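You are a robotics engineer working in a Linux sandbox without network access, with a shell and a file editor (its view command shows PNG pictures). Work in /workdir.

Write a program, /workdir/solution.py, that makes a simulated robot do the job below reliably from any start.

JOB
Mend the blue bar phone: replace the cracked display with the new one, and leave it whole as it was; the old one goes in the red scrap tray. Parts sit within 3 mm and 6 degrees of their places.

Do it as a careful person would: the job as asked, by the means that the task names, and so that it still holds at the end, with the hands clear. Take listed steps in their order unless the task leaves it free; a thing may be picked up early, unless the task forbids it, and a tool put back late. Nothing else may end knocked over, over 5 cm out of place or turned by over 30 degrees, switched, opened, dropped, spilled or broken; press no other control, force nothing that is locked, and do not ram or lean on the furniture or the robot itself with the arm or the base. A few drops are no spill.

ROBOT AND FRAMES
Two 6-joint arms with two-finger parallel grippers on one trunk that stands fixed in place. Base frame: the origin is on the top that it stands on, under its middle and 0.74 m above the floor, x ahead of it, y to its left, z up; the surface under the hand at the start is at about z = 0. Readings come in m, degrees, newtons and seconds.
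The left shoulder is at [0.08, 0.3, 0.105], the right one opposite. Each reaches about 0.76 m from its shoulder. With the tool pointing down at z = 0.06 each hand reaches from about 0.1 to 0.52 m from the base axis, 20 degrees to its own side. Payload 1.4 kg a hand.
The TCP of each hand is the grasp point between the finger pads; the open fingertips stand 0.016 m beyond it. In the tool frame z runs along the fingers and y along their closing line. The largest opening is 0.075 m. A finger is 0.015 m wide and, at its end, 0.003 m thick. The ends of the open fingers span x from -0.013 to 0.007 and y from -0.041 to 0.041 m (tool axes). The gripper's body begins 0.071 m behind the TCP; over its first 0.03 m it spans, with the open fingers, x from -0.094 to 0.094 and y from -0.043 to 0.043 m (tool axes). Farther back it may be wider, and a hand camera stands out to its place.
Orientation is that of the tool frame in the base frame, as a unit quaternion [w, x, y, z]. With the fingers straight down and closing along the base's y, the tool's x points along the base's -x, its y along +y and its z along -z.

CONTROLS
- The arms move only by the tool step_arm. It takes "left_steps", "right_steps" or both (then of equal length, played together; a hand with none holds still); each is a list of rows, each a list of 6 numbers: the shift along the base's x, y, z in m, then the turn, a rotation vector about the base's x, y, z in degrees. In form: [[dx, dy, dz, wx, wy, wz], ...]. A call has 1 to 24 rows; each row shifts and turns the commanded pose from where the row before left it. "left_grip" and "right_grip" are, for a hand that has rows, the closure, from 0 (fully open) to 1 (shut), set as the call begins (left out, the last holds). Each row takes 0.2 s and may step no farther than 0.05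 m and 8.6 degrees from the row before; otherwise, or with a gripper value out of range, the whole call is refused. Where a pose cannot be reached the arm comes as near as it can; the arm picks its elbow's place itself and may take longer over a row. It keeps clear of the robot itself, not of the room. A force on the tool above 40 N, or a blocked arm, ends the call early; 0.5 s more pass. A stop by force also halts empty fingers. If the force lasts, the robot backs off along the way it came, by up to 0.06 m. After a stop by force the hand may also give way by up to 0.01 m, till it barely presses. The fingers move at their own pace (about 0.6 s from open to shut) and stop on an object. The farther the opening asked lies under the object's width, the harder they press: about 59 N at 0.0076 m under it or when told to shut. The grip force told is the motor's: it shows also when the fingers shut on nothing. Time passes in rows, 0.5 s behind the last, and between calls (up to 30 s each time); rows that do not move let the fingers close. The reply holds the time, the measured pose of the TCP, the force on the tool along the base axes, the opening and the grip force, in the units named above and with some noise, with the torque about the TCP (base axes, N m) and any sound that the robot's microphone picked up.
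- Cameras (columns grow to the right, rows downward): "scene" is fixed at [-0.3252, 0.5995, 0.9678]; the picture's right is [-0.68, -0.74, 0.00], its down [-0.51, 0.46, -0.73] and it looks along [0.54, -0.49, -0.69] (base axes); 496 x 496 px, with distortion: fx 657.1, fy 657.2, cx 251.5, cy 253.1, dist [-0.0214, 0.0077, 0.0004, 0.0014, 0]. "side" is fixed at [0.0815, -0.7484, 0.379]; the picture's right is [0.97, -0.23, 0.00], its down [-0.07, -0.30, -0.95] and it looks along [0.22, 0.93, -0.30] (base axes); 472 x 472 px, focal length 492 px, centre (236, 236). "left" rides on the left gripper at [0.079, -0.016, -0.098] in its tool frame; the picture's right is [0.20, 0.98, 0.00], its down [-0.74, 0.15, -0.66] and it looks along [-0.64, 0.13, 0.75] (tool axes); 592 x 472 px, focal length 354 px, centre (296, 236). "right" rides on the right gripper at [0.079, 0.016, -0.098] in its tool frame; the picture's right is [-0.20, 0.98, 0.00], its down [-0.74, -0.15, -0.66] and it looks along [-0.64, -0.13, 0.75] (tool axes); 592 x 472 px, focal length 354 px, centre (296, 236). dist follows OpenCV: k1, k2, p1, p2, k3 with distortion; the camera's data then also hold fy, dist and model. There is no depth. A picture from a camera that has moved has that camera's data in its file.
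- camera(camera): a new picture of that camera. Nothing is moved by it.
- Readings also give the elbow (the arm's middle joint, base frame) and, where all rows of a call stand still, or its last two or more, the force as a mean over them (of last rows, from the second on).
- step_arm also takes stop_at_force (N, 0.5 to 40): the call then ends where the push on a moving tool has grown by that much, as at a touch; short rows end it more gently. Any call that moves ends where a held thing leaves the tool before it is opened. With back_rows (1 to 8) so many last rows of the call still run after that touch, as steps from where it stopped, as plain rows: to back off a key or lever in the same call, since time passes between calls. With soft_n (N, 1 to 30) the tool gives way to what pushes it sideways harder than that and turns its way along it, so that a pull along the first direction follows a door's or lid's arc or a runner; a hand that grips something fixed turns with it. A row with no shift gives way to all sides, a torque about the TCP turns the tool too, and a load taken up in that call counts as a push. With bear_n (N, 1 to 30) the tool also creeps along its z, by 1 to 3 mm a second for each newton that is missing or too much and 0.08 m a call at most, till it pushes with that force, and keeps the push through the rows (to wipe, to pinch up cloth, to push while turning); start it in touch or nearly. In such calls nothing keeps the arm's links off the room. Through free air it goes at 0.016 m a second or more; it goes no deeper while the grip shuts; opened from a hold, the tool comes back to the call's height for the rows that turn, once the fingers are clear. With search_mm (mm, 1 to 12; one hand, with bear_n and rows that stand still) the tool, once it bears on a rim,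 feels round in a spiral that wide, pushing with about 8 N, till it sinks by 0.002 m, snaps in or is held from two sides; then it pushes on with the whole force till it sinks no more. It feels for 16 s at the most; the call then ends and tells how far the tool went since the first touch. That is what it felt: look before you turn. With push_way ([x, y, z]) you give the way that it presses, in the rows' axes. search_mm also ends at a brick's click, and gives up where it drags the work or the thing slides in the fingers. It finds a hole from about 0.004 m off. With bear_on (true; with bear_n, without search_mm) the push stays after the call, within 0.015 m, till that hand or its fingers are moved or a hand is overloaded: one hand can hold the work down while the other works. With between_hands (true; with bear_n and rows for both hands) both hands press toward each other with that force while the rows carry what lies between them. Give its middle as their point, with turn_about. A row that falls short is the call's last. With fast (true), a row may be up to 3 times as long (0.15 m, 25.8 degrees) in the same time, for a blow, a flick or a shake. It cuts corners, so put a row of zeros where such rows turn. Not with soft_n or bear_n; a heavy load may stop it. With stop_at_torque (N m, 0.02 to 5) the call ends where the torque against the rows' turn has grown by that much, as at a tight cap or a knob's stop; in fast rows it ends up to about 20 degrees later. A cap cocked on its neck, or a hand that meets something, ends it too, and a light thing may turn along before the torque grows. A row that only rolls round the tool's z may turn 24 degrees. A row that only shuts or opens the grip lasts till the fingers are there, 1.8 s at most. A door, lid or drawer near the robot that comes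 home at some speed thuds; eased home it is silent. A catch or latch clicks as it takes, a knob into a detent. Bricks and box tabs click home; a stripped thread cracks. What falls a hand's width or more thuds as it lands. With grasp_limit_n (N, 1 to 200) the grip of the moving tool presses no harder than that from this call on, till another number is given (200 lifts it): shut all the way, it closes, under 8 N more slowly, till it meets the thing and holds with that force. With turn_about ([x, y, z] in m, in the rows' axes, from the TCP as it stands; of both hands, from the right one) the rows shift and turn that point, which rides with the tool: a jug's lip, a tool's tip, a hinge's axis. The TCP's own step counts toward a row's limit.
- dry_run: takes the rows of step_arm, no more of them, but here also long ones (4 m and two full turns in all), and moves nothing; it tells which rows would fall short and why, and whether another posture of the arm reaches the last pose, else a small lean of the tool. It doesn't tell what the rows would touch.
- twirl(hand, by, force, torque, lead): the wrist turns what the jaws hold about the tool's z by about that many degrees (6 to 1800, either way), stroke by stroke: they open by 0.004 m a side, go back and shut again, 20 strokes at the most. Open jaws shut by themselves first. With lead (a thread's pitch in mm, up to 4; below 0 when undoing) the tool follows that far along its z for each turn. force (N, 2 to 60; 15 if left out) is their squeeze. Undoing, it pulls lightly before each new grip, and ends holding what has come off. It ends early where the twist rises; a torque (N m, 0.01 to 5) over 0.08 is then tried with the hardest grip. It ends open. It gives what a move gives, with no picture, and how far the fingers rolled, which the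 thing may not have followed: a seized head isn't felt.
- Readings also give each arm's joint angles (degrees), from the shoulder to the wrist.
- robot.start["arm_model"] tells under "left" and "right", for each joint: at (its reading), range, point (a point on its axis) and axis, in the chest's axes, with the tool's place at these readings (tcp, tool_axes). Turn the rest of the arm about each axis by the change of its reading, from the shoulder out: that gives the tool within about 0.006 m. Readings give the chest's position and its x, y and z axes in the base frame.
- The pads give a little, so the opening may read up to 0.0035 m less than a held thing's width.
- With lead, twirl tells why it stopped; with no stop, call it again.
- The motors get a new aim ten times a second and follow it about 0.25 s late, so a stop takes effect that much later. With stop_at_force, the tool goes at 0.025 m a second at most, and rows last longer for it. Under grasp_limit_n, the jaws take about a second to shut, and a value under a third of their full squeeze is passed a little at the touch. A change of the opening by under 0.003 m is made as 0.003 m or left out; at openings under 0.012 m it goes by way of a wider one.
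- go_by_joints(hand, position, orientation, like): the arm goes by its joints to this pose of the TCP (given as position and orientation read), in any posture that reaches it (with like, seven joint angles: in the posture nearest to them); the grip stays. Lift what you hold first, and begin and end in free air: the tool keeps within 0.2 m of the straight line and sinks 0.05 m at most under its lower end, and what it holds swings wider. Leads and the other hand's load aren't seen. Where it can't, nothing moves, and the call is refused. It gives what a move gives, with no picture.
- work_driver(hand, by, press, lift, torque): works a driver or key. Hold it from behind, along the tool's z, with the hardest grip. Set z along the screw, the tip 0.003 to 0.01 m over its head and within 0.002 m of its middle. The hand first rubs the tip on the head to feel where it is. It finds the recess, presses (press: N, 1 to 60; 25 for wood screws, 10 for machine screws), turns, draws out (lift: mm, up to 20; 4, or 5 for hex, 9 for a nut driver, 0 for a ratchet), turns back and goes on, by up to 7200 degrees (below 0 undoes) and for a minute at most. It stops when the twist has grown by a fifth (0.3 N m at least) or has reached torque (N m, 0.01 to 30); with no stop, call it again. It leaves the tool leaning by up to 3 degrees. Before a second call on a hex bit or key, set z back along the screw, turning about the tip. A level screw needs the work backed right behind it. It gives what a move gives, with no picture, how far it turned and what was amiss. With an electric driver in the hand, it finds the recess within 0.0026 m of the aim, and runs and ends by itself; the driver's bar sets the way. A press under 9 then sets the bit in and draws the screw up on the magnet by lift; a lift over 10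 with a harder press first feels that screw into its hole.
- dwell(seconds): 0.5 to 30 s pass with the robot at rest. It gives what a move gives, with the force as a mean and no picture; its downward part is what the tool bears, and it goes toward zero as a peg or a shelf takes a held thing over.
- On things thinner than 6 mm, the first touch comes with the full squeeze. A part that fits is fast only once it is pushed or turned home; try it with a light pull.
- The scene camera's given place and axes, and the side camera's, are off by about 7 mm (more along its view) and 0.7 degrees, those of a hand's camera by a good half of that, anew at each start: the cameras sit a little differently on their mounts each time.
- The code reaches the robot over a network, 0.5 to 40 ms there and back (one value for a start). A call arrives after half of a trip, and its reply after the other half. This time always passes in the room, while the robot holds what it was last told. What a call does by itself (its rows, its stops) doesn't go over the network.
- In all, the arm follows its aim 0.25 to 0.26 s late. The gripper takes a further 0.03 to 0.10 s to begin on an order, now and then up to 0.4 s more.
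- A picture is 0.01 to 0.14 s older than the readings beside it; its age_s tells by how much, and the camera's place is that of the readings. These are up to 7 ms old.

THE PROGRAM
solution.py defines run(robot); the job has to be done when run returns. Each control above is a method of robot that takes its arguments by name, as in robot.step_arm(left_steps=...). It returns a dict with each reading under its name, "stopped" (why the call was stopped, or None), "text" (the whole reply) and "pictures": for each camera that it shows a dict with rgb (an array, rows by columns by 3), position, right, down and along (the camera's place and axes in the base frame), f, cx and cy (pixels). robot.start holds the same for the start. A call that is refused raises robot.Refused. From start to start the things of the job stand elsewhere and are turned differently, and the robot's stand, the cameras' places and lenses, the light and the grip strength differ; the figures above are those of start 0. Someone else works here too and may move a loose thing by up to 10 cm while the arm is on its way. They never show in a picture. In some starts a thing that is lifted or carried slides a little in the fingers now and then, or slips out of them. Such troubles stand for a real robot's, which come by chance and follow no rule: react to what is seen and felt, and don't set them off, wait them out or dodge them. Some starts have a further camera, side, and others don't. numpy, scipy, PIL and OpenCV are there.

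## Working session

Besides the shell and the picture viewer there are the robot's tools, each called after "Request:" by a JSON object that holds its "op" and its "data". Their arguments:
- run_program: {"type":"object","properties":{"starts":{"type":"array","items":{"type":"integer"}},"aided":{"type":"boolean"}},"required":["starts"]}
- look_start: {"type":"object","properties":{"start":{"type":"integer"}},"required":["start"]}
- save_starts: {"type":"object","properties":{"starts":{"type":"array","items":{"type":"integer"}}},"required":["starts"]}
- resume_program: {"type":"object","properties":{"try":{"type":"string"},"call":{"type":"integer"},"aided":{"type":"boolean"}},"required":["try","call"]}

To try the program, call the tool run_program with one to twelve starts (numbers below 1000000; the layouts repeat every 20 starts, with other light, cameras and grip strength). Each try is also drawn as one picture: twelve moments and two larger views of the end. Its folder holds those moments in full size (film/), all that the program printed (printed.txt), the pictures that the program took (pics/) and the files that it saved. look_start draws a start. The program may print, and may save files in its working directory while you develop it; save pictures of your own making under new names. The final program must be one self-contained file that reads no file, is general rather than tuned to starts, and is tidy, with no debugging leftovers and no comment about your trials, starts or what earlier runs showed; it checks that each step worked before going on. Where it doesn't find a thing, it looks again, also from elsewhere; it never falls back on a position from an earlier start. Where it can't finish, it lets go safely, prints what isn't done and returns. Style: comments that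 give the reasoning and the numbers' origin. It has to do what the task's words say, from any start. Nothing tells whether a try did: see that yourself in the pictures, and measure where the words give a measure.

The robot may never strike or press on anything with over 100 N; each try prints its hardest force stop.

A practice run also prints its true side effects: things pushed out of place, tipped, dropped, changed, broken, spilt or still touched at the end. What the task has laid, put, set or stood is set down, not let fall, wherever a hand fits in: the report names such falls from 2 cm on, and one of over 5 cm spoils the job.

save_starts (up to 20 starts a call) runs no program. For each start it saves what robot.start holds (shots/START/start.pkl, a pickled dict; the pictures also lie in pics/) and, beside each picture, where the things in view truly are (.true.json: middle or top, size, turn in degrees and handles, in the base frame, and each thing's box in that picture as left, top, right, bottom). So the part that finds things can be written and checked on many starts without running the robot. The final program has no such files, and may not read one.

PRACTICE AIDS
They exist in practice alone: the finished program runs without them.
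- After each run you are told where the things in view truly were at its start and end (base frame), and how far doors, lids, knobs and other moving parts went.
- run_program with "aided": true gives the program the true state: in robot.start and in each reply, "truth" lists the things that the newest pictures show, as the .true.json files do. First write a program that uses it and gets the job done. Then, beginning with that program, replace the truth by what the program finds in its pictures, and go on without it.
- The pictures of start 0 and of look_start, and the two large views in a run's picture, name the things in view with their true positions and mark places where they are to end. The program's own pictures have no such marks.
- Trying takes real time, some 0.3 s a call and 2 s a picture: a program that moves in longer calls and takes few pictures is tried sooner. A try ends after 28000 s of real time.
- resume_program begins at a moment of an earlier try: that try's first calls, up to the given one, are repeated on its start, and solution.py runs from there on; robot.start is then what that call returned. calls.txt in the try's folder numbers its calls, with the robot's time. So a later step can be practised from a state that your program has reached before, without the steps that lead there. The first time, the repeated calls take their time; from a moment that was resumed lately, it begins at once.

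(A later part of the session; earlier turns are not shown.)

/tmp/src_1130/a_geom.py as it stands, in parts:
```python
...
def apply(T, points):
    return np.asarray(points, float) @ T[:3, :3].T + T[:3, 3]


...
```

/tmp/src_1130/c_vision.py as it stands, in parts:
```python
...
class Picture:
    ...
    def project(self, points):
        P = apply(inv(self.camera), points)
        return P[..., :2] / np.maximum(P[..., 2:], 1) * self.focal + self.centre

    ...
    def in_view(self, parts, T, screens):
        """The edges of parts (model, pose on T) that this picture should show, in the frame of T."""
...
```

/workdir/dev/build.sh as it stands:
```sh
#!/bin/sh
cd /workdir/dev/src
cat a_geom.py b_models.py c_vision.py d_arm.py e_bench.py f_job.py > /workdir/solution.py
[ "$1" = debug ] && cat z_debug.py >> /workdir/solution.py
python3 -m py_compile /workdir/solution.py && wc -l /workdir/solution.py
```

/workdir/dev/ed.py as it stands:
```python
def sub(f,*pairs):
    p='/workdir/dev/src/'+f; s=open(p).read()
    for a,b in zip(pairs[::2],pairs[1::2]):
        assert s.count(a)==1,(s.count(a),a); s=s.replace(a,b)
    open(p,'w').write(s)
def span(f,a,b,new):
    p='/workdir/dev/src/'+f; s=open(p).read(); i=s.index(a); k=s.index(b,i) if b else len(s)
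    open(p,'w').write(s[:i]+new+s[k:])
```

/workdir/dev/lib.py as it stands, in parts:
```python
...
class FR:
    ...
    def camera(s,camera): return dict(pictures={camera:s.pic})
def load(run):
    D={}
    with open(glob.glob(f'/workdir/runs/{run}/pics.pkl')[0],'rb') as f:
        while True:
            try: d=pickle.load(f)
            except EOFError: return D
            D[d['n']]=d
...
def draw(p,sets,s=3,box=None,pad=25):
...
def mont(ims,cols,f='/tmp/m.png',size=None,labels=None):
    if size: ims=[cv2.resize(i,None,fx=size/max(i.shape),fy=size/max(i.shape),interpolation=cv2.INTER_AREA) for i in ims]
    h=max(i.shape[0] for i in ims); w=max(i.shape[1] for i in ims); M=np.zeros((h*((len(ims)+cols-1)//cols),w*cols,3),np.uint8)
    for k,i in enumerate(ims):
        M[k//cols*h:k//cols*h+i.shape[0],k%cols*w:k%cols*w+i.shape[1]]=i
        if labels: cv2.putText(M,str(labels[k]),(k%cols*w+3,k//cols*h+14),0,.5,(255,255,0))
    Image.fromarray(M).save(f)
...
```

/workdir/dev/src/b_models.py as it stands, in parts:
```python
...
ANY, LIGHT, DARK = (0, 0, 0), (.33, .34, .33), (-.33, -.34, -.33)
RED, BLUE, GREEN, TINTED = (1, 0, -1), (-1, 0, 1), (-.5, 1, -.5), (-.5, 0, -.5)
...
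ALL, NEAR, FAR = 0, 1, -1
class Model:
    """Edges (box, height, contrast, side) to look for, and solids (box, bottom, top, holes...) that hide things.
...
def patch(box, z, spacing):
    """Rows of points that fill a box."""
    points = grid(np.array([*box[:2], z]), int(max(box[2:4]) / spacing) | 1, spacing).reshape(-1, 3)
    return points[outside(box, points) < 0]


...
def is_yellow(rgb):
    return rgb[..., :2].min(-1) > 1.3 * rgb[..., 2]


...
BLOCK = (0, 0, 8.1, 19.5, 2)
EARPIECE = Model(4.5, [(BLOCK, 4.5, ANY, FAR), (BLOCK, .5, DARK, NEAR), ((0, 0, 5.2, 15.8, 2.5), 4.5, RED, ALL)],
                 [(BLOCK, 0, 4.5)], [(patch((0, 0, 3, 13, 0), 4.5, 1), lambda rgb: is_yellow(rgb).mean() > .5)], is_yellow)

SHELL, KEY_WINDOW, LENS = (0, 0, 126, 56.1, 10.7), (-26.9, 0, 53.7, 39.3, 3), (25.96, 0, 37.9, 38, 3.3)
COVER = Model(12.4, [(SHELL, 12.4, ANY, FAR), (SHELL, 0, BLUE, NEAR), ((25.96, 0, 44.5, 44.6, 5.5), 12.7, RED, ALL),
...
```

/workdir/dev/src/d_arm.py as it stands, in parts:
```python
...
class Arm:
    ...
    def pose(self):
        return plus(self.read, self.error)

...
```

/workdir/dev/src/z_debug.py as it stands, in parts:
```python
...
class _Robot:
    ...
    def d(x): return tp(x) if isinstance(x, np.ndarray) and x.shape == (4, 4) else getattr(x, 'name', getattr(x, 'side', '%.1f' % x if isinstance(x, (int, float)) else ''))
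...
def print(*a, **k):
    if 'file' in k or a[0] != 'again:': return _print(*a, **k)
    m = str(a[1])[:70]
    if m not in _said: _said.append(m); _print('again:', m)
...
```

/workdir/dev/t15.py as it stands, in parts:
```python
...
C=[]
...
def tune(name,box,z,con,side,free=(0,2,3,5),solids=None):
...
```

```bash
cd /workdir/dev; cat src/f_job.py src/z_debug.py
```

```text
# ---------------------------------------------------------------- the job

ROOM = 10                   # the fingers open this much wider than the part


class Job(Bench):
    """Moves the parts, one step at a time; after each step the next is chosen from where the parts then are."""

    def __init__(self, robot):
        super().__init__(robot)
        self.setbacks = []          # arms and tool poses at which something has gone wrong
        self.falls = []             # where parts have slipped from the fingers

    # ------------------------------------------------------------ planning

    def spots(self, part, yaws):
        """Bare places on the table where a part can be laid, as (cost, pose), the best first."""
        middle, cells, cell = MAP
        points = grid(middle, cells, cell)
        taken = self.clutter / self.evidence
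        for box, T in [(solid[0], pose()) for solid in ROBOT] + [(model.box, T) for model, T in self.others(part)]:
            taken[outside(box, apply(inv(T), points)) < 3] = 100
        # No farther out than the phone, where the arms reach well and the leaflets are not in the way.
        way = points - self.phone.pose[:3, 3]
        detour = norm(way, axis=2) / 150 + np.maximum(190 - points[..., 0], 0) / 40 + 100 * (way[..., 0] > 12)
        spots = []
        for yaw in yaws:
            around = outside(part.model.box, apply(pose(yaw=-yaw), grid(np.zeros(3), 61, cell))) < 14   # for fingers
            cost = cv2.filter2D(taken, -1, around / around.sum()) * 30 + detour
            best = (cost == cv2.erode(cost, np.ones((13, 13)))) & (cost < 12)
            spots += [(c, pose(*p, yaw)) for c, p in zip(cost[best], points[best])]
        return sorted(spots, key=lambda spot: spot[0])

    def goals(self, part, destination):
        """The poses that the part may have at its destination, as (cost, pose)."""
        if destination is part.home:
            return [(0, part.target)]
        if destination is self.tray:                        # its floor is 4 mm thick
            return [(abs(x) / 20, self.tray.pose @ pose(x, 0, 4, yaw))
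                    for x in (0, -15, 15) for yaw in range(0, 360, 30)]
        yaw = bearing(part.pose[:3, 0])
        return sorted(((cost + abs(turn) / 45, T) for turn in (0, -30, 30, -60, 60, -90, 90)
                       for cost, T in self.spots(part, [yaw + turn])), key=lambda goal: goal[0])[:30]

    def holds(self, part):
        """The ways to hold a part, as (cost, arm, tool pose in the part's frame). Leaning the tool adds reach. What
        lies askew may have room for the fingers only higher up or toward one end."""
        holds, end = [], part.model.box[2] / 5
        shifts = [(0, 0)] + [(x, z) for x in (0, -end, end) for z in (0, 1.2)][1:] * (part.freedom is ASKEW)
        for arm, turn, lean, (x, z) in itertools.product(self.arms, range(0, 360, 90), (0, -10, 10, -20, 20), shifts):
            corner = 5 * np.sin(np.radians(abs(lean)))      # the fingertip is 10 mm wide, so a corner dips
            grasp = pose(x, 0, z + corner) @ pose(*part.pinch, turn, lean) @ DOWN @ pose(z=-TIP)
            if part.width(grasp) + ROOM < WIDE and not (x and turn % 180):
                holds.append(((lean / 10) ** 2 + abs(x) / end + z, arm, grasp))
        return holds

    def usable(self, holds, part, T):
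        """Those of the holds with which the part can be had at the pose T, the cheapest first, with that cost added."""
        options = []
        for cost, arm, grasp in holds:
            tool = T @ grasp
            if abs(arm.heading(tool)[1]) < 135 and 130 < apart(tool, arm.foot) < 550:
                setbacks = sum(arm is other and norm(minus(tool, X)) < 15 for other, X in self.setbacks)
                options.append((cost + arm.strain(tool) + 2 * setbacks, arm, grasp))
        for cost, arm, grasp in sorted(options, key=lambda option: option[0]):
            tool, spare = T @ grasp, 1 if part.base is arm else 4       # a plan must not fail by a hair once begun
            tips = apply(tool, np.concatenate(arm.fingers(FINGER + [0, 2, 0], part.width(grasp) + ROOM - 2)))
            if tips[:, 2].min() > 0 and self.gap(tips, part) > 0 and self.gap(apply(tool, BODY), part) > spare * 2 \
                    and min(arm.slack(tool), arm.slack(pose(z=30) @ tool)) > spare:
                yield cost, arm, grasp

    def plan(self, part, destination):
        """The arm, the grasp, and where to take the part: to its destination, or if no grasp serves at both ends,
        to a place on the table where it can be taken afresh, by either hand."""
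        every = self.holds(part)
        if part.base in self.arms:
            first = [(0, part.base, inv(part.local))]
        else:
            first = list(self.usable(every, part, part.pose))
        goals, plans = self.goals(part, destination), []
        for extra, goal in goals:
            for cost, arm, grasp in itertools.islice(self.usable(first, part, goal), 1):
                plans.append((cost + extra, arm, grasp, destination, goal))
        if destination is not self.table and not any(plan[0] < 6 for plan in plans):
            last = [hold for _, goal in goals[:12] for hold in self.usable(every, part, goal)]
            for extra, spot in self.spots(part, range(0, 360, 30))[:150]:
                for (cost, arm, grasp), (rest, *_) in zip(self.usable(first, part, spot), self.usable(last, part, spot)):
                    plans.append((cost + extra / 2 + rest + 2, arm, grasp, self.table, spot))
                    break
        if not plans:
            raise Failure(f'the hands cannot bring the {part.name} to the {destination.name}')
        return min(plans, key=lambda plan: plan[0])[1:]

    # ------------------------------------------------------------ handling

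    def lookout(self, arm, tool):
        """Above and short of a tool pose, from where the camera sees the place whole."""
        return arm.eased(arm.drawn_in(tool, np.clip(apart(tool, arm.foot) - 170, 0, 30)) @ pose(z=-55))

    def lose(self, thing):
        thing.put(self.table, thing.pose, thing.freedom)
        thing.lost = True

    def must(self, seen, thing):
        if not seen:
            if thing.freedom is LEVEL or thing.freedom is ASKEW:
                self.lose(thing)
            raise Mishap(f'the {thing.name} is not where it was')

    def must_see(self, picture, *things):
        for thing in things:
            self.must(self.see(picture, thing), thing)

    def shake(self, T):
        """Something has fallen or jammed at T, so what lies open and loose in its seat near by has to be checked."""
        for part in self.parts:
            lid = self.cover if part in self.pieces else self.frame
            if part.base is part.home and not part.snaps and lid.base is not self.phone and apart(part.pose, T) < 130:
                part.freedom = ASKEW

    def pick(self, arm, part, grasp):
        """Steer the fingers round a part, grip it and draw it up."""
        def look(radius=0):
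            sought = part.base if part.freedom is FIXED else part
            self.must(self.spot(arm.photo(), sought, radius * (sought is part)), sought)

        planned, width = part.pose, part.width(grasp)
        self.travel(arm, self.lookout(arm, planned @ grasp))
        arm.grip(width + ROOM + 4)
        look(130)
        if norm(minus(part.pose, planned)) > 25:
            raise Mishap(f'the {part.name} has moved')
        arm.move(part.pose @ pose(z=part.model.top + 6) @ grasp, pace=12)
        arm.grip(width + ROOM)
        look()
        arm.move(part.pose @ pose(z=1) @ grasp, pace=6)
        for _ in range(3):
            arm.settle(part.pose @ grasp, .45)
            arm.relax()
            look()
            if (abs(offset(arm.pose, part.pose @ grasp)) < [2, 1.5, .7, 2, 2, 2]).all():
                break
        arm.grip(0, part.force)
        if abs(arm.width - width + .6) > 1.8:               # the pads give a little
            part.pinch[2] += .5 if arm.width > width else -.5       # they met the rim, or passed over the part
            arm.grip(width + ROOM)
            raise Mishap(f'the fingers missed the {part.name}')
        arm.load, start = arm.width, arm.read
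        part.put(arm, part.pose, HELD)
        # A part that is snapped in lets go at 7 to 15 N, and the arm gives about 1.5 mm for each newton.
        arm.lift(11, 4)
        while minus(arm.read, start)[2] < 6:
            if arm.lag < -50:
                self.release(arm, part)
                raise Mishap(f'the {part.name} does not come off')
            arm.lift(5, 3)
        self.must_see(arm.photo(), part)

    def release(self, arm, part):
        """Let go without a jolt, and draw back for a look."""
        arm.move(pose(z=-1) @ arm.pose, pace=4)
        part.put(self.table, part.pose, ASKEW)
        arm.grip(arm.width + 9)
        arm.lift(part.model.top + 10, 6)
        arm.move(self.lookout(arm, pose(z=-part.model.top - 10) @ arm.pose))
        return arm.photo()

    def lay(self, arm, part, support, goal):
        """Set a part down on the table or in the tray."""
        place = inv(support.pose) @ goal
        self.travel(arm, goal @ inv(part.local))
        picture = arm.photo()
        self.see(picture, part)
        if support is self.tray:
            self.must(self.see(picture, support, 130), support)
            if apart(support.pose @ place, goal) > 25 or abs(minus(support.pose @ place, goal)[5]) > 15:
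                raise Mishap('the tray has moved')
            goal = support.pose @ place
        arm.move(pose(z=6) @ goal @ inv(part.local), pace=6)
        arm.touch_down(goal @ inv(part.local), 2)
        if part.pose[2, 3] > goal[2, 3] + 10:
            raise Mishap(f'something is in the way of the {part.name}')
        picture = self.release(arm, part)
        if support is self.tray:
            self.must_see(picture, support)
        part.put(self.table, pose(*part.pose[:2, 3], goal[2, 3], bearing(part.pose[:3, 0])), LEVEL)
        self.must_see(picture, part)

    def insert(self, arm, part):
        """Put a part into its seat. Most have half a millimetre of play and nothing that guides them in, and friction
        bends each descent. So the part is set down lightly, and lifted and aimed afresh until it is seen to be in."""
        self.travel(arm, part.target @ inv(part.local))
        self.must_see(arm.photo(), part.home, part)
        height = part.hover + 4
        arm.move(pose(z=height) @ part.target @ inv(part.local), pace=6)
        self.must_see(arm.photo(), part.home, part)
        for aside in (0, 0, 0, -.4, .4, 0, -.7, .7, -1, 1):
            tool, arm.sounds = part.target @ pose(y=aside) @ inv(part.local), ''
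            arm.settle(pose(z=height) @ tool, .6)
            arm.touch_down(tool, 1.3)
            self.must_see(arm.photo(), part.home, part)
            if (part.misfit < part.fit).all():
                break
            arm.move(pose(z=height + 1) @ tool, pace=6)
        else:
            raise Mishap(f'the {part.name} does not go in')
        while part.snaps and 'snap' not in arm.sounds:
            if arm.force[2] > 33 or arm.lag > 55:
                arm.relax()
                self.shake(part.pose)
                raise Mishap(f'the {part.name} does not snap in')
            arm.lift(-4, 2)
        picture = self.release(arm, part)
        part.put(part.home, part.pose, ASKEW)
        if part.snaps:
            self.judge(picture, part)

    def judge(self, picture, part):
        """Decide whether a part sits in its seat or lies loose."""
        self.must_see(picture, part.home)
        self.must(self.see(picture, part), part)
        if (part.misfit < part.fit + [.25, 0]).all():       # it may have slid against the rim
            part.put(part.home, part.target, FIXED)
        else:
            part.put(self.table, part.pose, ASKEW)

    def check(self, part):
        """Judge a part from above; from the side, lying on the rim could not be told from lying a little aside."""
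        for picture in self.pictures_of(part.pose, 1, steep=True):
            return self.judge(picture, part)
        raise Failure(f'the {part.name} cannot be checked')

    # ------------------------------------------------------------ the order of things

    def to_do(self):
        """The parts that are not yet where they next belong, each with that place."""
        def pending(*steps):
            return [(part, place) for part, place in steps
                    if part.base is not place or part.lost or part.freedom is ASKEW]

        def urgency(piece):         # first those that have yet to be looked at, then those whose seats are free
            return piece.base is self.frame or piece.lost, self.headroom(apply(piece.target, piece.footprint(0)), piece)

        if not self.old.lost and self.old.base is self.table:
            inside = apply(inv(self.tray.pose), self.old.pose[:3, 3])
            if outside(BIN_IN, inside) < -17 and inside[2] < 9:
                self.old.put(self.tray, self.old.pose, FIXED)
        displays = pending((self.old, self.tray), (self.new, self.phone))
        pieces = pending(*((piece, self.frame) for piece in sorted(self.pieces, key=urgency, reverse=True)))
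        opening = pending((self.cover, self.table)) if displays or pieces else []
        if displays or pieces and self.frame.base is not self.phone:
            opening += pending((self.frame, self.table))
        return opening + pieces + displays + pending((self.frame, self.phone), (self.cover, self.phone))

    def find(self, thing):
        """Look where it was last, then where something has fallen, then everywhere."""
        places = [thing.pose] + [T for T in self.falls[::-1] if 50 < apart(T, thing.pose) < 200][:1]
        if not any(self.inspect(thing, T, 140, 3) for T in places):
            self.search(thing)

    def advance(self, part, destination):
        """One step toward having the part at its destination: find it, check it, pick it up, or put it down."""
        held = self.held
        if held and held.base.emptied:                      # it has slipped out, and lies somewhere below
            held.base.load = 0
            held.put(self.table, at_height(held.pose, 0), ASKEW)
            self.falls.append(held.pose)
            self.shake(held.pose)
            return self.lose(held)
        if held and (held is not part or destination.lost):
            part, destination = held, self.table
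        for thing in (part, destination):
            if thing.lost:
                return self.find(thing)
        if part.base is part.home and part.freedom is ASKEW:
            return self.check(part)
        arm, grasp, support, goal = self.plan(part, destination)
        tool = (goal if held else part.pose) @ grasp
        try:
            if not held:
                self.pick(arm, part, grasp)
            elif support is part.home:
                self.insert(arm, part)
            else:
                self.lay(arm, part, support, goal)
        except Mishap:
            if not arm.emptied:                             # a slip is chance; anything else may happen again
                self.setbacks.append((arm, tool))
            raise

    def mend(self):
        for picture in self.search(self.phone, self.new, self.tray):
            self.note(picture)
        for _ in range(90):                                 # thirteen steps do it if nothing goes wrong
            steps = self.to_do()
            if not steps:
                return
            try:
                self.advance(*steps[0])
            except Mishap as mishap:
                print('again:', mishap)
        raise Failure('too many steps went wrong')

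    def set_down(self, anywhere):
        """Lay what is still held on a bare place, or anywhere: straight down from where it is."""
        if self.held and anywhere:
            self.held.base.touch_down(at_height(self.held.base.pose, TIP), 3)
            self.release(self.held.base, self.held)
        elif self.held:
            self.advance(self.held, self.table)

    def withdraw(self):
        """Empty the hands and park them, as far as that can be done."""
        for step, argument in [(self.set_down, False), (self.set_down, True)] + [(self.park, arm) for arm in self.out]:
            try:
                step(argument)
            except (Failure, Mishap, self.robot.Refused) as trouble:
                print('while withdrawing:', trouble)


def run(robot):
    job = Job(robot)
    try:
        job.mend()
        print('done')
    except (Failure, Mishap, robot.Refused) as trouble:
        print('stopped:', trouble)
        print('not done:', ', '.join(f'{part.name} to {place.name}' for part, place in job.to_do()))
    finally:
        job.withdraw()




# ---- debug layer (never part of the final file)
import pickle, time, traceback
np.set_printoptions(suppress=True, linewidth=200, precision=1)
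_L = open('log.txt', 'w'); _P = open('pics.pkl', 'wb'); _S = dict(n=0, calls=0, truth={}, clock=0, job=None, fits=[])
def log(*a): print('%4d %5.0f' % (_S['calls'], _S['clock']), *a, file=_L, flush=True)
def v(x, d=1): return '[' + ' '.join('%.*f' % (d, a) for a in x) + ']'
def tp(T): return '(%.0f %.0f %.1f y%.0f t%.1f)' % (*T[:3, 3], wrap(bearing(T[:3, 1]) - 90), np.degrees(np.arccos(min(1, abs(T[2, 2])))))
_NAMES = {'phone': 'rear housing', 'tray': 'red scrap tray', 'cover': 'blue front cover', 'frame': 'steel inner frame', 'keypad': 'number keypad'}
_DROP = {}

def _tr(thing):
    t = _S['truth'].get(_NAMES.get(thing.name, thing.name))
    return '' if not t else 'true(%.0f %.0f %.0f y%.0f t%.0f)' % (t['centre'][0] * 1e3, t['centre'][1] * 1e3, t['foot_top_z'][0] * 1e3, wrap(t['yaw'] + 90), t['tilt'])
class _Robot:
    def __init__(s, r): s.r = r; s.start = r.start; s.Refused = r.Refused
    def __getattr__(s, k):
        def f(**kw):
            _S['calls'] += 1
            if k == 'step_arm' and _S.get('drop') is not None:
                key = [a for a in kw if a.endswith('_steps')][0]; side = key[:-6]; rows = kw[key]; n = int(_S['drop']); _S['drop'] -= len(rows)
                if n < len(rows):
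                    _S['drop'] = None; log('   INJECT drop at row', n, 'of', len(rows))
                    r = s.r.step_arm(**{key: rows[:n] or [[0] * 6]})
                    s.r.step_arm(**{key: (rows[n:] + [[0] * 6] * 2)[:2], side + '_grip': max(0, 1 - (r[side + '_grip_width'] * 1000 + 5) / 75)})
                    r = dict(s.r.step_arm(**{key: [[0, 0, .02, 0, 0, 0]]})); r = dict(s.r.step_arm(**{key: [[0] * 6] * 5, side + '_grip': 1})); r['stopped'] = 'injected: the held thing left the tool'; _S['calls'] += 3
                    return r
            r = getattr(s.r, k)(**kw); _S['clock'] = r.get('clock', _S['clock'])
            for t in r.get('truth') or []:
                if 'centre' in t: _S['truth'][t['name']] = t
            odd = [l[:160] for l in r['text'].splitlines() if l.startswith('heard') or 'short by' in l]
            if odd or r.get('stopped'): log('   !!', r.get('stopped'), odd[:2])
            if k == 'camera': _S['n'] += 1; _S['data'] = r['pictures'][kw['camera']]
            return r
        return f
def _state():
    return {t.name: (t.pose, getattr(t.base, 'name', getattr(t.base, 'side', None)), t.freedom, t.lost) for t in _S['job'].things}
_pi = Picture.__init__
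def _init(s, data, camera, arm=None):
    _pi(s, data, camera, arm); s.n = _S['n']
    if data is _S.get('data'):
        d = dict(n=s.n, pic=dict(data, rgb=cv2.imencode('.png', data['rgb'])[1]), state=_state(), truth=dict(_S['truth']), side='scene')
        if arm: d.update(side=arm.side, read=arm.read.copy(), error=arm.error.copy(), mount=arm.mount.copy(), width=arm.width)
        pickle.dump(d, _P); _P.flush()
Picture.__init__ = _init
_sg = Bench.sighting
def _sighting(s, *a):
    r = _sg(s, *a); _S['fits'].append(r); return r
Bench.sighting = _sighting
_see = Bench.see
def _seen(s, picture, thing, *a, **k):
    _S['fits'] = []; e = picture.arm.error.copy(); ok = _see(s, picture, thing, *a, **k); F = _S['fits']
    b = max(F, key=lambda f: f.score); alt = max([f.score for f in F if norm(minus(f.seen, b.seen)) > 3] + [0])
    log('   #%d see %s %s %.2f/%.2f/%d' % (picture.n, thing.name[:7], 'ok' if ok else 'NO', b.score, alt, len(F)),
        *(('in hand', v(offset(thing.local, DOWN))) if thing.freedom is HELD else (tp(thing.pose), 'derr', v(picture.arm.error - e), _tr(thing))))
    return ok
Bench.see = _seen
def _wrap(cls, name, after=None):
    f = getattr(cls, name); static = isinstance(cls.__dict__[name], staticmethod)
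    def d(x): return tp(x) if isinstance(x, np.ndarray) and x.shape == (4, 4) else getattr(x, 'name', getattr(x, 'side', '%.1f' % x if isinstance(x, (int, float)) else ''))
    def g(*a, **k):
        if not after: log(name, *map(d, a))
        r = f(*a, **k)
        if after: log('  ', name, after(r, *a))
        return r
    setattr(cls, name, staticmethod(g) if static else g)
for _n in ('pick', 'lay', 'insert'): _wrap(Job, _n)
for _n in ('inspect', 'tour', 'identify', 'park'): _wrap(Bench, _n)
_wrap(Job, 'plan', lambda r, *a: '%s grasp%s -> %s %s' % (r[0].side, tp(r[1]), r[2].name, tp(r[3])))
_wrap(Job, 'judge', lambda r, j, p, part: '%s %s %s' % (part.name, part.base.name, _rel(part)))
_wrap(Job, 'check')
def _rel(part):
    a, b = (_S['truth'].get(_NAMES.get(t.name, t.name)) for t in (part, part.home))
    if not (a and b): return ''
    A, B = (pose(*np.multiply(t['centre'], 1e3), t['yaw'] + 90) for t in (a, b))
    return 'TRUE rel %s tilt %s z %s' % (v((offset(A, B) - np.r_[part.seat[:2, 3], 0, 0, 0, 0])[[0, 1, 5]]), a['tilt'], a['foot_top_z'])
_mf = Part.misfit.fget
def _misfit(s):
    r = _mf(s); log('   misfit', s.name[:7], v(r, 2), v(offset(s.pose, s.target), 2), _rel(s)); return r
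Part.misfit = property(_misfit)
_sk = Bench.skim
def _skim(s, arm, part, stops):
    r = _sk(s, arm, part, stops); c = _S.setdefault('carries', {}); c[part.name] = c.get(part.name, 0) + 1
    log('   skim', v([(T @ part.local)[2, 3] for T in r], 0))
    if c[part.name] in _DROP.get(part.name, ()): _S['drop'] = 1 + _S['rng'].uniform(0, 1) * len(r)
    return r
Bench.skim = _skim
_wrap(Arm, 'touch_down', lambda r, arm, T, *a: 'lag %.1f f %s miss %s' % (arm.lag, v(arm.force), v(minus(arm.pose, T))))
_wrap(Arm, 'grip', lambda r, arm, *a: '%s -> %.1f at %s' % (v(a), arm.width, tp(arm.pose)))
_wrap(Arm, 'settle', lambda r, arm, T, *a: v(minus(arm.pose, T)))
_wrap(Arm, 'relax', lambda r, arm: tp(arm.pose))
_wrap(Arm, 'calibrate', lambda r, arm, *a: '%s %s' % (arm.calibrated, v(arm.mount[:3, 3])))
_ji = Job.__init__
def _jinit(s, robot): _ji(s, robot); _S['job'] = s; _S['rng'] = np.random.default_rng(int(robot.start['pictures']['left']['rgb'].sum()))
Job.__init__ = _jinit
_mi = Mishap.__init__
def _minit(s, *a): _mi(s, *a); log('MISHAP', *a)
Mishap.__init__ = _minit
_run = run
_print = print; _said = []
def print(*a, **k):
    if 'file' in k or a[0] != 'again:': return _print(*a, **k)
    m = str(a[1])[:70]
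    if m not in _said: _said.append(m); _print('again:', m)
def run(robot):
    t = time.time()
    try: _run(_Robot(robot))
    except Exception: log(traceback.format_exc()); print(traceback.format_exc()[-600:])
    print('calls %d pics %d clock %.0f cpu %.0f real %.0f' % (_S['calls'], _S['n'], _S['clock'], time.process_time(), time.time() - t))
    j = _S['job']; np.save('map.npy', j.clutter / j.evidence); _L.close(); _P.close()
```

```bash
cd /workdir/dev; cat t15.py; echo ------; cat t16.py; echo ------; cat crop.py; echo -----; cat lib.py; echo ----; cat show.py; cat ed.py
```

```text
exec(open('/workdir/dev/lib.py').read())
from scipy.optimize import minimize
C=[]
for rgb,cam,f,c,mask,X in pickle.load(open('/tmp/fr.pkl','rb')):
    p=Picture.__new__(Picture); p.rgb,p.camera,p.focal,p.centre,p.mask=rgb.astype(np.float32),cam,f,c,mask; C.append((p,X))
def share(box,z,con,side,solids=None):
    M=Model(z,[(box,z,con,side)],solids or [((999,999,1,1,0),0,1)]); n=h=0
    for p,X in C:
        e=p.in_view([(M,I)],X,[])
        if len(e)<3: continue
        f,a,w=p.trace(e,X,2); m=((p.project(apply(X,e[:,:3]))-f)*a).sum(1); n+=len(e); h+=(np.minimum(w*3,1)*np.exp(-(m/.7)**2)).sum()
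    return h/max(n,1)
def tune(name,box,z,con,side,free=(0,2,3,5),solids=None):
    v=np.array([*box,z],float); f=lambda v:share(tuple(v[:5]),v[5],con,side,solids); b=f(v)
    for s in(1,.5,.25):
        for _ in range(3):
            o=b
            for i in free:
                for d in(s,-s):
                    u=v.copy(); u[i]+=d; x=f(u)
                    if x>b: v,b=u,x; break
            if o==b: break
    print(name,v.round(2).tolist(),'%.2f'%b,flush=True)
if __name__=='__main__':
    tune('ear top far dark',(51.5,0,8,20,2),11,DARK,FAR)
    tune('ear foot near dark',(51.5,0,8,20,2),7,DARK,NEAR)
    tune('ear strip',(51.4,0,4.3,15.7,1.5),11,RED,ALL)
    for con,nm in((ANY,'any'),(DARK,'dark')):
        for z in(9.5,11):
            tune('mat top far '+nm,(-36,0,38,42,2),z,con,FAR)
            tune('strip top far '+nm,(-6,0,15,42,2),z,con,FAR)
    tune('mat top near',(-36,0,38,42,2),10,LIGHT,NEAR)
    tune('mat foot near',(-36,0,38,42,2),7,ANY,NEAR)
    tune('key foot near',(-48.48,0,7.68,11.71,2.55),10.5,LIGHT,NEAR,(5,))
    tune('ok foot near',(-7,0,11.7,13.65,2.55),10.5,LIGHT,NEAR,(5,))
    tune('steel foot',STEEL,0,ANY,NEAR,(2,3,5))
    tune('steel top',STEEL,6.35,ANY,FAR,(2,3,5))
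    tune('steel top near',STEEL,6.35,ANY,NEAR,(2,3,5))
    tune('window far',WINDOW,6.35,ANY,FAR,(2,3,5))
    tune('window near',WINDOW,6.35,ANY,NEAR,(2,3,5))
------
# pieces in their seats: scores and misfits, from old pictures
exec(open('/workdir/dev/lib.py').read())
import re
R={}; FS=[]
for r in sorted(glob.glob('/workdir/runs/018_start*')+glob.glob('/workdir/runs/020_start2[16]')):
    run=r.split('/')[-1]
    if run=='018_start13': continue
    D=load(run); k=0
    for l in open(r+'/log.txt'):
        m=re.search(r'#(\d+) see frame ok (\S{4})',l)
        if m and k<7:
            k+=1; d=D[int(m[1])]; j,p,B=restore(d); ok=j.see(p,j.frame); X=j.frame.pose
            FS.append((float(m[2]),j.sighting(p,j.frame,X,j.frame.freedom).score))
            for q in j.pieces:
                q.freedom=ASKEW; s=j.sighting(p,q,q.pose,ASKEW); R.setdefault(q.name,[]).append([s.score,*offset(s.seen,q.target)]); q.freedom=FIXED
np.set_printoptions(precision=2)
print('frame old/new',np.mean(FS,0),np.min(FS,0))
for k,v in R.items(): v=np.array(v); v=v[v[:,0]>0]; print(k,len(v),'med',np.median(v,0),'sd',1.5*np.median(abs(v-np.median(v,0)),0),'score pct',np.percentile(v[:,0],[3,10,25]))
------
# crop.py cols size run:n:truthname(abbr) ... : raw crop round the true place of a thing
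exec(open('/workdir/dev/lib.py').read())
ims=[];L=[];C={}; size=int(sys.argv[2])
for a in sys.argv[3:]:
    run,n,nm,*r=a.split(':'); run=run.replace('s','_start'); D=C.setdefault(run,None) or load(run); C[run]=D
    d=D[int(n)]; j,p,B=restore(d); t=next(v for k,v in d['truth'].items() if nm in k); c=np.array(t['centre'])*1e3
    uv=p.project(c); R=float(r[0]) if r else 85; R=R*p.focal[0]/norm(c-p.camera[:3,3])
    im=cv2.warpAffine(cv2.imdecode(d['pic']['rgb'],1),np.array([[size/2/R,0,size/2-uv[0]*size/2/R],[0,size/2/R,size/2-uv[1]*size/2/R]]),(size,size),flags=cv2.INTER_CUBIC)
    ims.append(im); L.append(a)
mont(ims,int(sys.argv[1]),labels=L)
-----
import pickle,glob,sys,os,time
from PIL import Image
for f in('a_geom','b_models','c_vision','d_arm','e_bench','f_job'): exec(open(f'/workdir/dev/src/{f}.py').read())
np.set_printoptions(suppress=True,linewidth=200,precision=1)
I=np.eye(4)
class FR:
    start=pickle.load(open('/workdir/shots/0/start.pkl','rb'))
    def camera(s,camera): return dict(pictures={camera:s.pic})
def load(run):
    D={}
    with open(glob.glob(f'/workdir/runs/{run}/pics.pkl')[0],'rb') as f:
        while True:
            try: d=pickle.load(f)
            except EOFError: return D
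            D[d['n']]=d
def restore(d):
    """job and picture as they were when picture d was taken"""
    r=FR(); r.pic=dict(d['pic'],rgb=cv2.imdecode(d['pic']['rgb'],1)); j=Job(r)
    B={t.name:t for t in j.things+[j.table]}; B.update({a.side:a for a in j.arms})
    if d['side']!='scene':
        a=B[d['side']]; a.read,a.error,a.mount,a.width=d['read'],d['error'],d['mount'],d['width']; p=a.photo()
    else: p=Picture(r.pic,camera_pose(r.pic))
    for t in j.things:
        if t.name not in d['state']: continue
        T,b,f,lost=d['state'][t.name]
        if b: t.put(B[b],T,next(F for F in(FIXED,LEVEL,ASKEW,HELD) if F[2]==0 and f[2]==0 and (F[0]==0)==(f[0]==0) or (F==f).all()))
        t.lost=lost
    return j,p,B
def edges_of(j,p,t,T):
    return j.edges(p,t,T,False)
def draw(p,sets,s=3,box=None,pad=25):
    uvs=[p.project(apply(T,e[:,:3])) for e,T in sets]
    if box is None: A=np.concatenate(uvs); box=np.r_[np.maximum(A.min(0)-pad,0),A.max(0)+pad].astype(int)
    l,t,r,b=box
    im=cv2.resize(p.rgb[t:b,l:r].clip(0,255).astype(np.uint8),None,fx=s,fy=s,interpolation=cv2.INTER_CUBIC)
    for (e,T),uv in zip(sets,uvs):
        if not len(e): continue
        f,a,w=p.trace(e,T,2); m=((uv-f)*a).sum(1)
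        for (u,v),ok in zip(uv,(w>0)&(abs(m)<1)): cv2.circle(im,(int((u-l+.5)*s),int((v-t+.5)*s)),1,(0,255,0) if ok else (255,0,255),-1)
    return im
def mont(ims,cols,f='/tmp/m.png',size=None,labels=None):
    if size: ims=[cv2.resize(i,None,fx=size/max(i.shape),fy=size/max(i.shape),interpolation=cv2.INTER_AREA) for i in ims]
    h=max(i.shape[0] for i in ims); w=max(i.shape[1] for i in ims); M=np.zeros((h*((len(ims)+cols-1)//cols),w*cols,3),np.uint8)
    for k,i in enumerate(ims):
        M[k//cols*h:k//cols*h+i.shape[0],k%cols*w:k%cols*w+i.shape[1]]=i
        if labels: cv2.putText(M,str(labels[k]),(k%cols*w+3,k//cols*h+14),0,.5,(255,255,0))
    Image.fromarray(M).save(f)
def replay(d,name,radius=0):
    j,p,B=restore(d); t=B[name]; F=[]; sg=j.sighting
    j.sighting=lambda *a:(F.append(sg(*a)),F[-1])[1]
    cam=p.camera.copy(); ok=j.see(p,t,radius); b=max(F,key=lambda f:f.score)
    X=p.camera@inv(cam)@b.seen
    return j,p,t,X,ok,b.score
----
# show.py cols size run:n:thing[:radius] ...   (size 0: whole picture)
exec(open('/workdir/dev/lib.py').read())
ims=[];L=[];C={}; size=int(sys.argv[2])
for a in sys.argv[3:]:
    run,n,*rest=a.split(':'); run=run.replace('s','_start'); D=C.setdefault(run,None) or load(run); C[run]=D
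    if not rest: ims.append(cv2.imdecode(D[int(n)]['pic']['rgb'],1)); L.append(a); continue
    name={'old':'cracked display','new':'new display','strip':'call key strip'}.get(rest[0],rest[0])
    j,p,t,X,ok,sc=replay(D[int(n)],name,int(rest[1]) if rest[1:] else 0); e=edges_of(j,p,t,X)
    ims.append(draw(p,[(e,X)],3) if size>0 else draw(p,[(e,X)],1,(0,0,592,472))); L.append('%s %.2f n%d'%(a,sc,len(e)))
mont(ims,int(sys.argv[1]),size=abs(size) or None,labels=L)
def sub(f,*pairs):
    p='/workdir/dev/src/'+f; s=open(p).read()
    for a,b in zip(pairs[::2],pairs[1::2]):
        assert s.count(a)==1,(s.count(a),a); s=s.replace(a,b)
    open(p,'w').write(s)
def span(f,a,b,new):
    p='/workdir/dev/src/'+f; s=open(p).read(); i=s.index(a); k=s.index(b,i) if b else len(s)
    open(p,'w').write(s[:i]+new+s[k:])
```

```bash
cd /workdir/dev; cat > t17.py <<'E'
exec(open('/workdir/dev/t15.py').read().split("if __name__")[0])
ims=[]
for p,X in C[::max(1,len(C)//15)][:15]:
    T=X@pose(52.1,0,6.5); e=p.in_view([(EARPIECE,I)],T,[])
    c=p.project(apply(T,[0,0,2])); R=22*p.focal[0]/norm(T[:3,3]-p.camera[:3,3])
    box=np.r_[c-R,c+R].astype(int)
    if box.min()<0: continue
    im=draw(p,[(e,T)],5,box); ims.append(cv2.resize(im,(260,260)))
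mont(ims,5)
print(len(C))
E
python3 t17.py
```

```text
61
```

View /tmp/m.png

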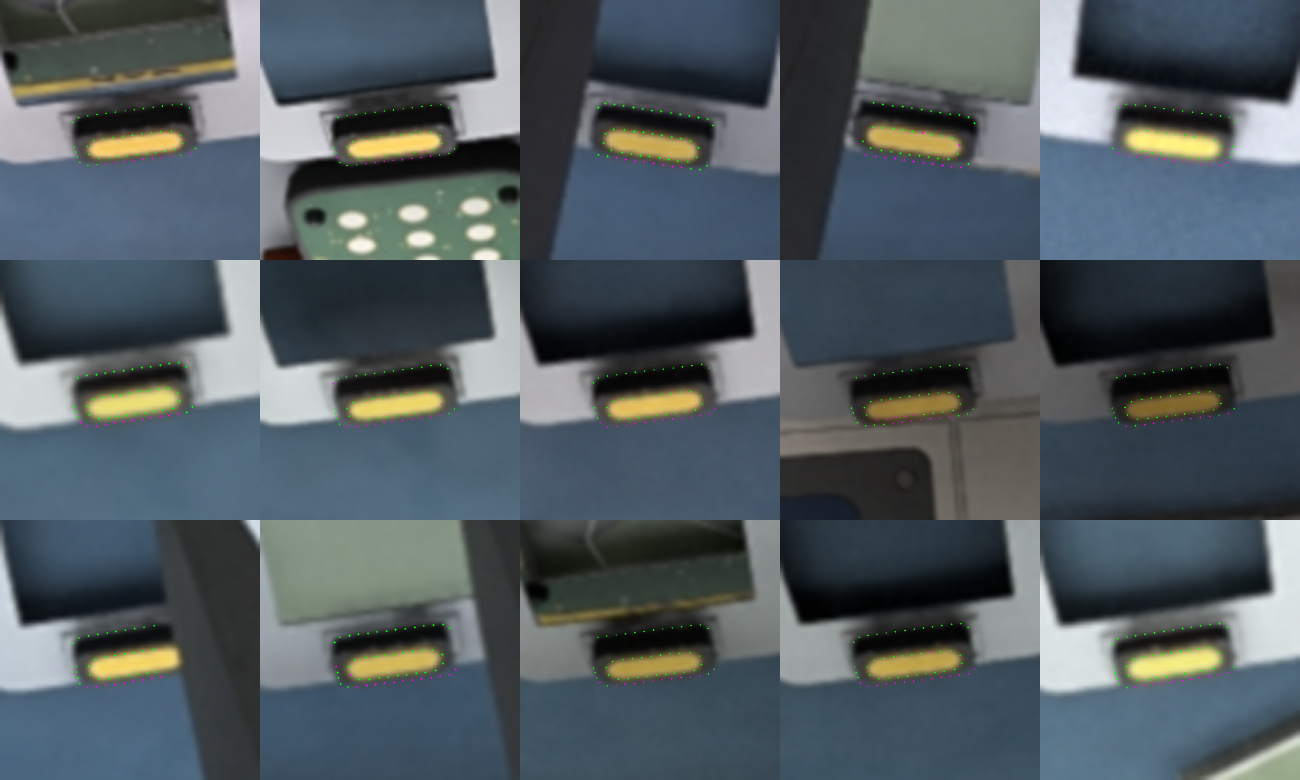

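```bash
cd /workdir/dev; cat > t17.py <<'E'
exec(open('/workdir/dev/t15.py').read().split("if __name__")[0])
D=load('020_start21'); d=D[max(D)]
for k,v in d['truth'].items():
    if any(s in k for s in('ear','key','frame','display')): print(k,{a:b for a,b in v.items() if a!='name' and a!='box'})
# viewing directions
print(np.array([apply(inv(X@pose(52,0,6.5)),p.camera[:3,3]) for p,X in C[::4]]).round())
for z in (10,10.5,11,11.5):
    tune('ear strip',(52,0,4.3,15.7,2),z,RED,ALL,(0,2,3))
    tune('ear top far',(52,0,7.5,19.5,2),z,ANY,FAR,(0,3))
tune('ear foot near dark',(52,0,8,19.5,2),7,DARK,NEAR,(0,3))
tune('ear top near',(52,0,8,19.5,2),11,LIGHT,NEAR,(0,3))
E
python3 t17.py
```

```text
new display {'centre': [0.38, -0.08, 0.019], 'size': [0.04, 0.044, 0.006], 'yaw': -90.0, 'tilt': 0, 'foot_top_z': [0.016, 0.022]}
call key strip {'centre': [0.35, -0.08, 0.026], 'size': [0.042, 0.015, 0.007], 'yaw': -90.0, 'tilt': 0, 'foot_top_z': [0.023, 0.029]}
number keypad {'centre': [0.32, -0.08, 0.026], 'size': [0.042, 0.038, 0.007], 'yaw': -90.0, 'tilt': 0, 'foot_top_z': [0.023, 0.029]}
rear housing {'centre': [0.356, -0.08, 0.014], 'size': [0.056, 0.126, 0.011], 'yaw': -90.0, 'tilt': 0, 'foot_top_z': [0.008, 0.019]}
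steel inner frame {'centre': [0.356, -0.08, 0.02], 'size': [0.051, 0.118, 0.007], 'yaw': -90.0, 'tilt': 0, 'foot_top_z': [0.016, 0.024]}
cracked display {'centre': [0.238, 0.212, 0.007], 'size': [0.04, 0.044, 0.006], 'yaw': -32.0, 'tilt': 0, 'foot_top_z': [0.004, 0.01]}
earpiece {'centre': [0.408, -0.081, 0.025], 'size': [0.02, 0.008, 0.004], 'yaw': -90.0, 'tilt': 0, 'foot_top_z': [0.023, 0.027]}
[[-141.   16.  115.]
 [-135.   18.  105.]
 [-160.    7.  167.]
 [-152.    7.  168.]
 [-139.  -13.  121.]
 [-171.   25.  167.]
 [-140.   17.  114.]
 [-141.   17.  118.]
 [-138.   19.  105.]
 [-137.   18.  107.]
 [-151.   -4.  156.]
 [-161.    7.  155.]
 [-139.   19.  106.]
 [-139.   17.  119.]
 [-146.   11.  158.]
 [-153.   -0.  157.]]
ear strip [53.5, 0.0, 6.05, 15.7, 2.0, 10.0] 0.79
ear top far [52.0, 0.0, 7.5, 20.0, 2.0, 10.0] 0.71
ear strip [52.0, 0.0, 4.3, 15.95, 2.0, 10.5] 0.48
ear top far [51.25, 0.0, 7.5, 20.0, 2.0, 10.5] 0.73
ear strip [53.0, 0.0, 4.55, 16.2, 2.0, 11.0] 0.70
ear top far [50.75, 0.0, 7.5, 19.75, 2.0, 11.0] 0.75
ear strip [51.5, 0.0, 6.05, 15.7, 2.0, 11.5] 0.82
ear top far [50.0, 0.0, 7.5, 19.5, 2.0, 11.5] 0.71
ear foot near dark [52.25, 0.0, 8.0, 19.25, 2.0, 7.0] 0.82
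ear top near [53.25, 0.0, 8.0, 21.0, 2.0, 11.0] 0.53
```

```bash
cd /workdir/dev; python3 - <<'E'
exec(open('ed.py').read())
span('b_models.py','BLOCK = ','SHELL, KEY',"""BLOCK = (0, 0, 8, 19.6, 2)
EARPIECE = Model(4.4, [(BLOCK, 3.3, ANY, FAR), (BLOCK, .5, DARK, NEAR), ((0, 0, 6, 15.7, 2), 4.4, RED, ALL)],
                 [(BLOCK, 0, 3.3)], [(patch((0, 0, 3, 13, 0), 4.4, 1), lambda rgb: is_yellow(rgb).mean() > .5)],
                 is_yellow)

""")
E
python3 t16.py
```

```text
frame old/new [0.95 0.96] [0.86 0.87]
keypad 69 med [ 0.99  0.31 -0.04 -0.49  0.33 -0.65  0.1 ] sd [0.01 0.15 0.06 0.27 0.36 0.23 0.18] score pct [0.96 0.98 0.99]
call key strip 69 med [ 0.91  0.08 -0.08 -0.33 -0.16  0.65 -0.  ] sd [0.07 0.41 0.16 0.46 0.97 1.82 0.66] score pct [0.82 0.84 0.87]
earpiece 69 med [ 0.98 -1.22  0.08  1.01  0.07  1.29  0.56] sd [0.03 1.26 0.14 0.97 0.68 1.01 1.07] score pct [0.89 0.91 0.94]
```

```bash
cd /workdir/dev; python3 - <<'E'
exec(open('ed.py').read())
sub('b_models.py','(0, 0, 8, 19.6, 2)','(0, 0, 8.05, 19.75, 2)','(0, 0, 6, 15.7, 2)','(0, 0, 6, 15.85, 2)')
E
python3 t16.py; ./build.sh debug
```

```text
frame old/new [0.95 0.96] [0.86 0.87]
keypad 69 med [ 0.99  0.31 -0.04 -0.49  0.33 -0.65  0.1 ] sd [0.01 0.14 0.06 0.27 0.36 0.23 0.18] score pct [0.96 0.98 0.99]
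call key strip 69 med [ 0.92  0.08 -0.08 -0.33 -0.15  0.63 -0.01] sd [0.07 0.4  0.16 0.47 0.88 1.78 0.64] score pct [0.81 0.85 0.87]
earpiece 69 med [ 0.96 -0.82  0.01  0.63  0.04  1.46  0.31] sd [0.03 1.04 0.15 0.85 0.67 1.11 1.13] score pct [0.89 0.92 0.95]
1382 /workdir/solution.py
```

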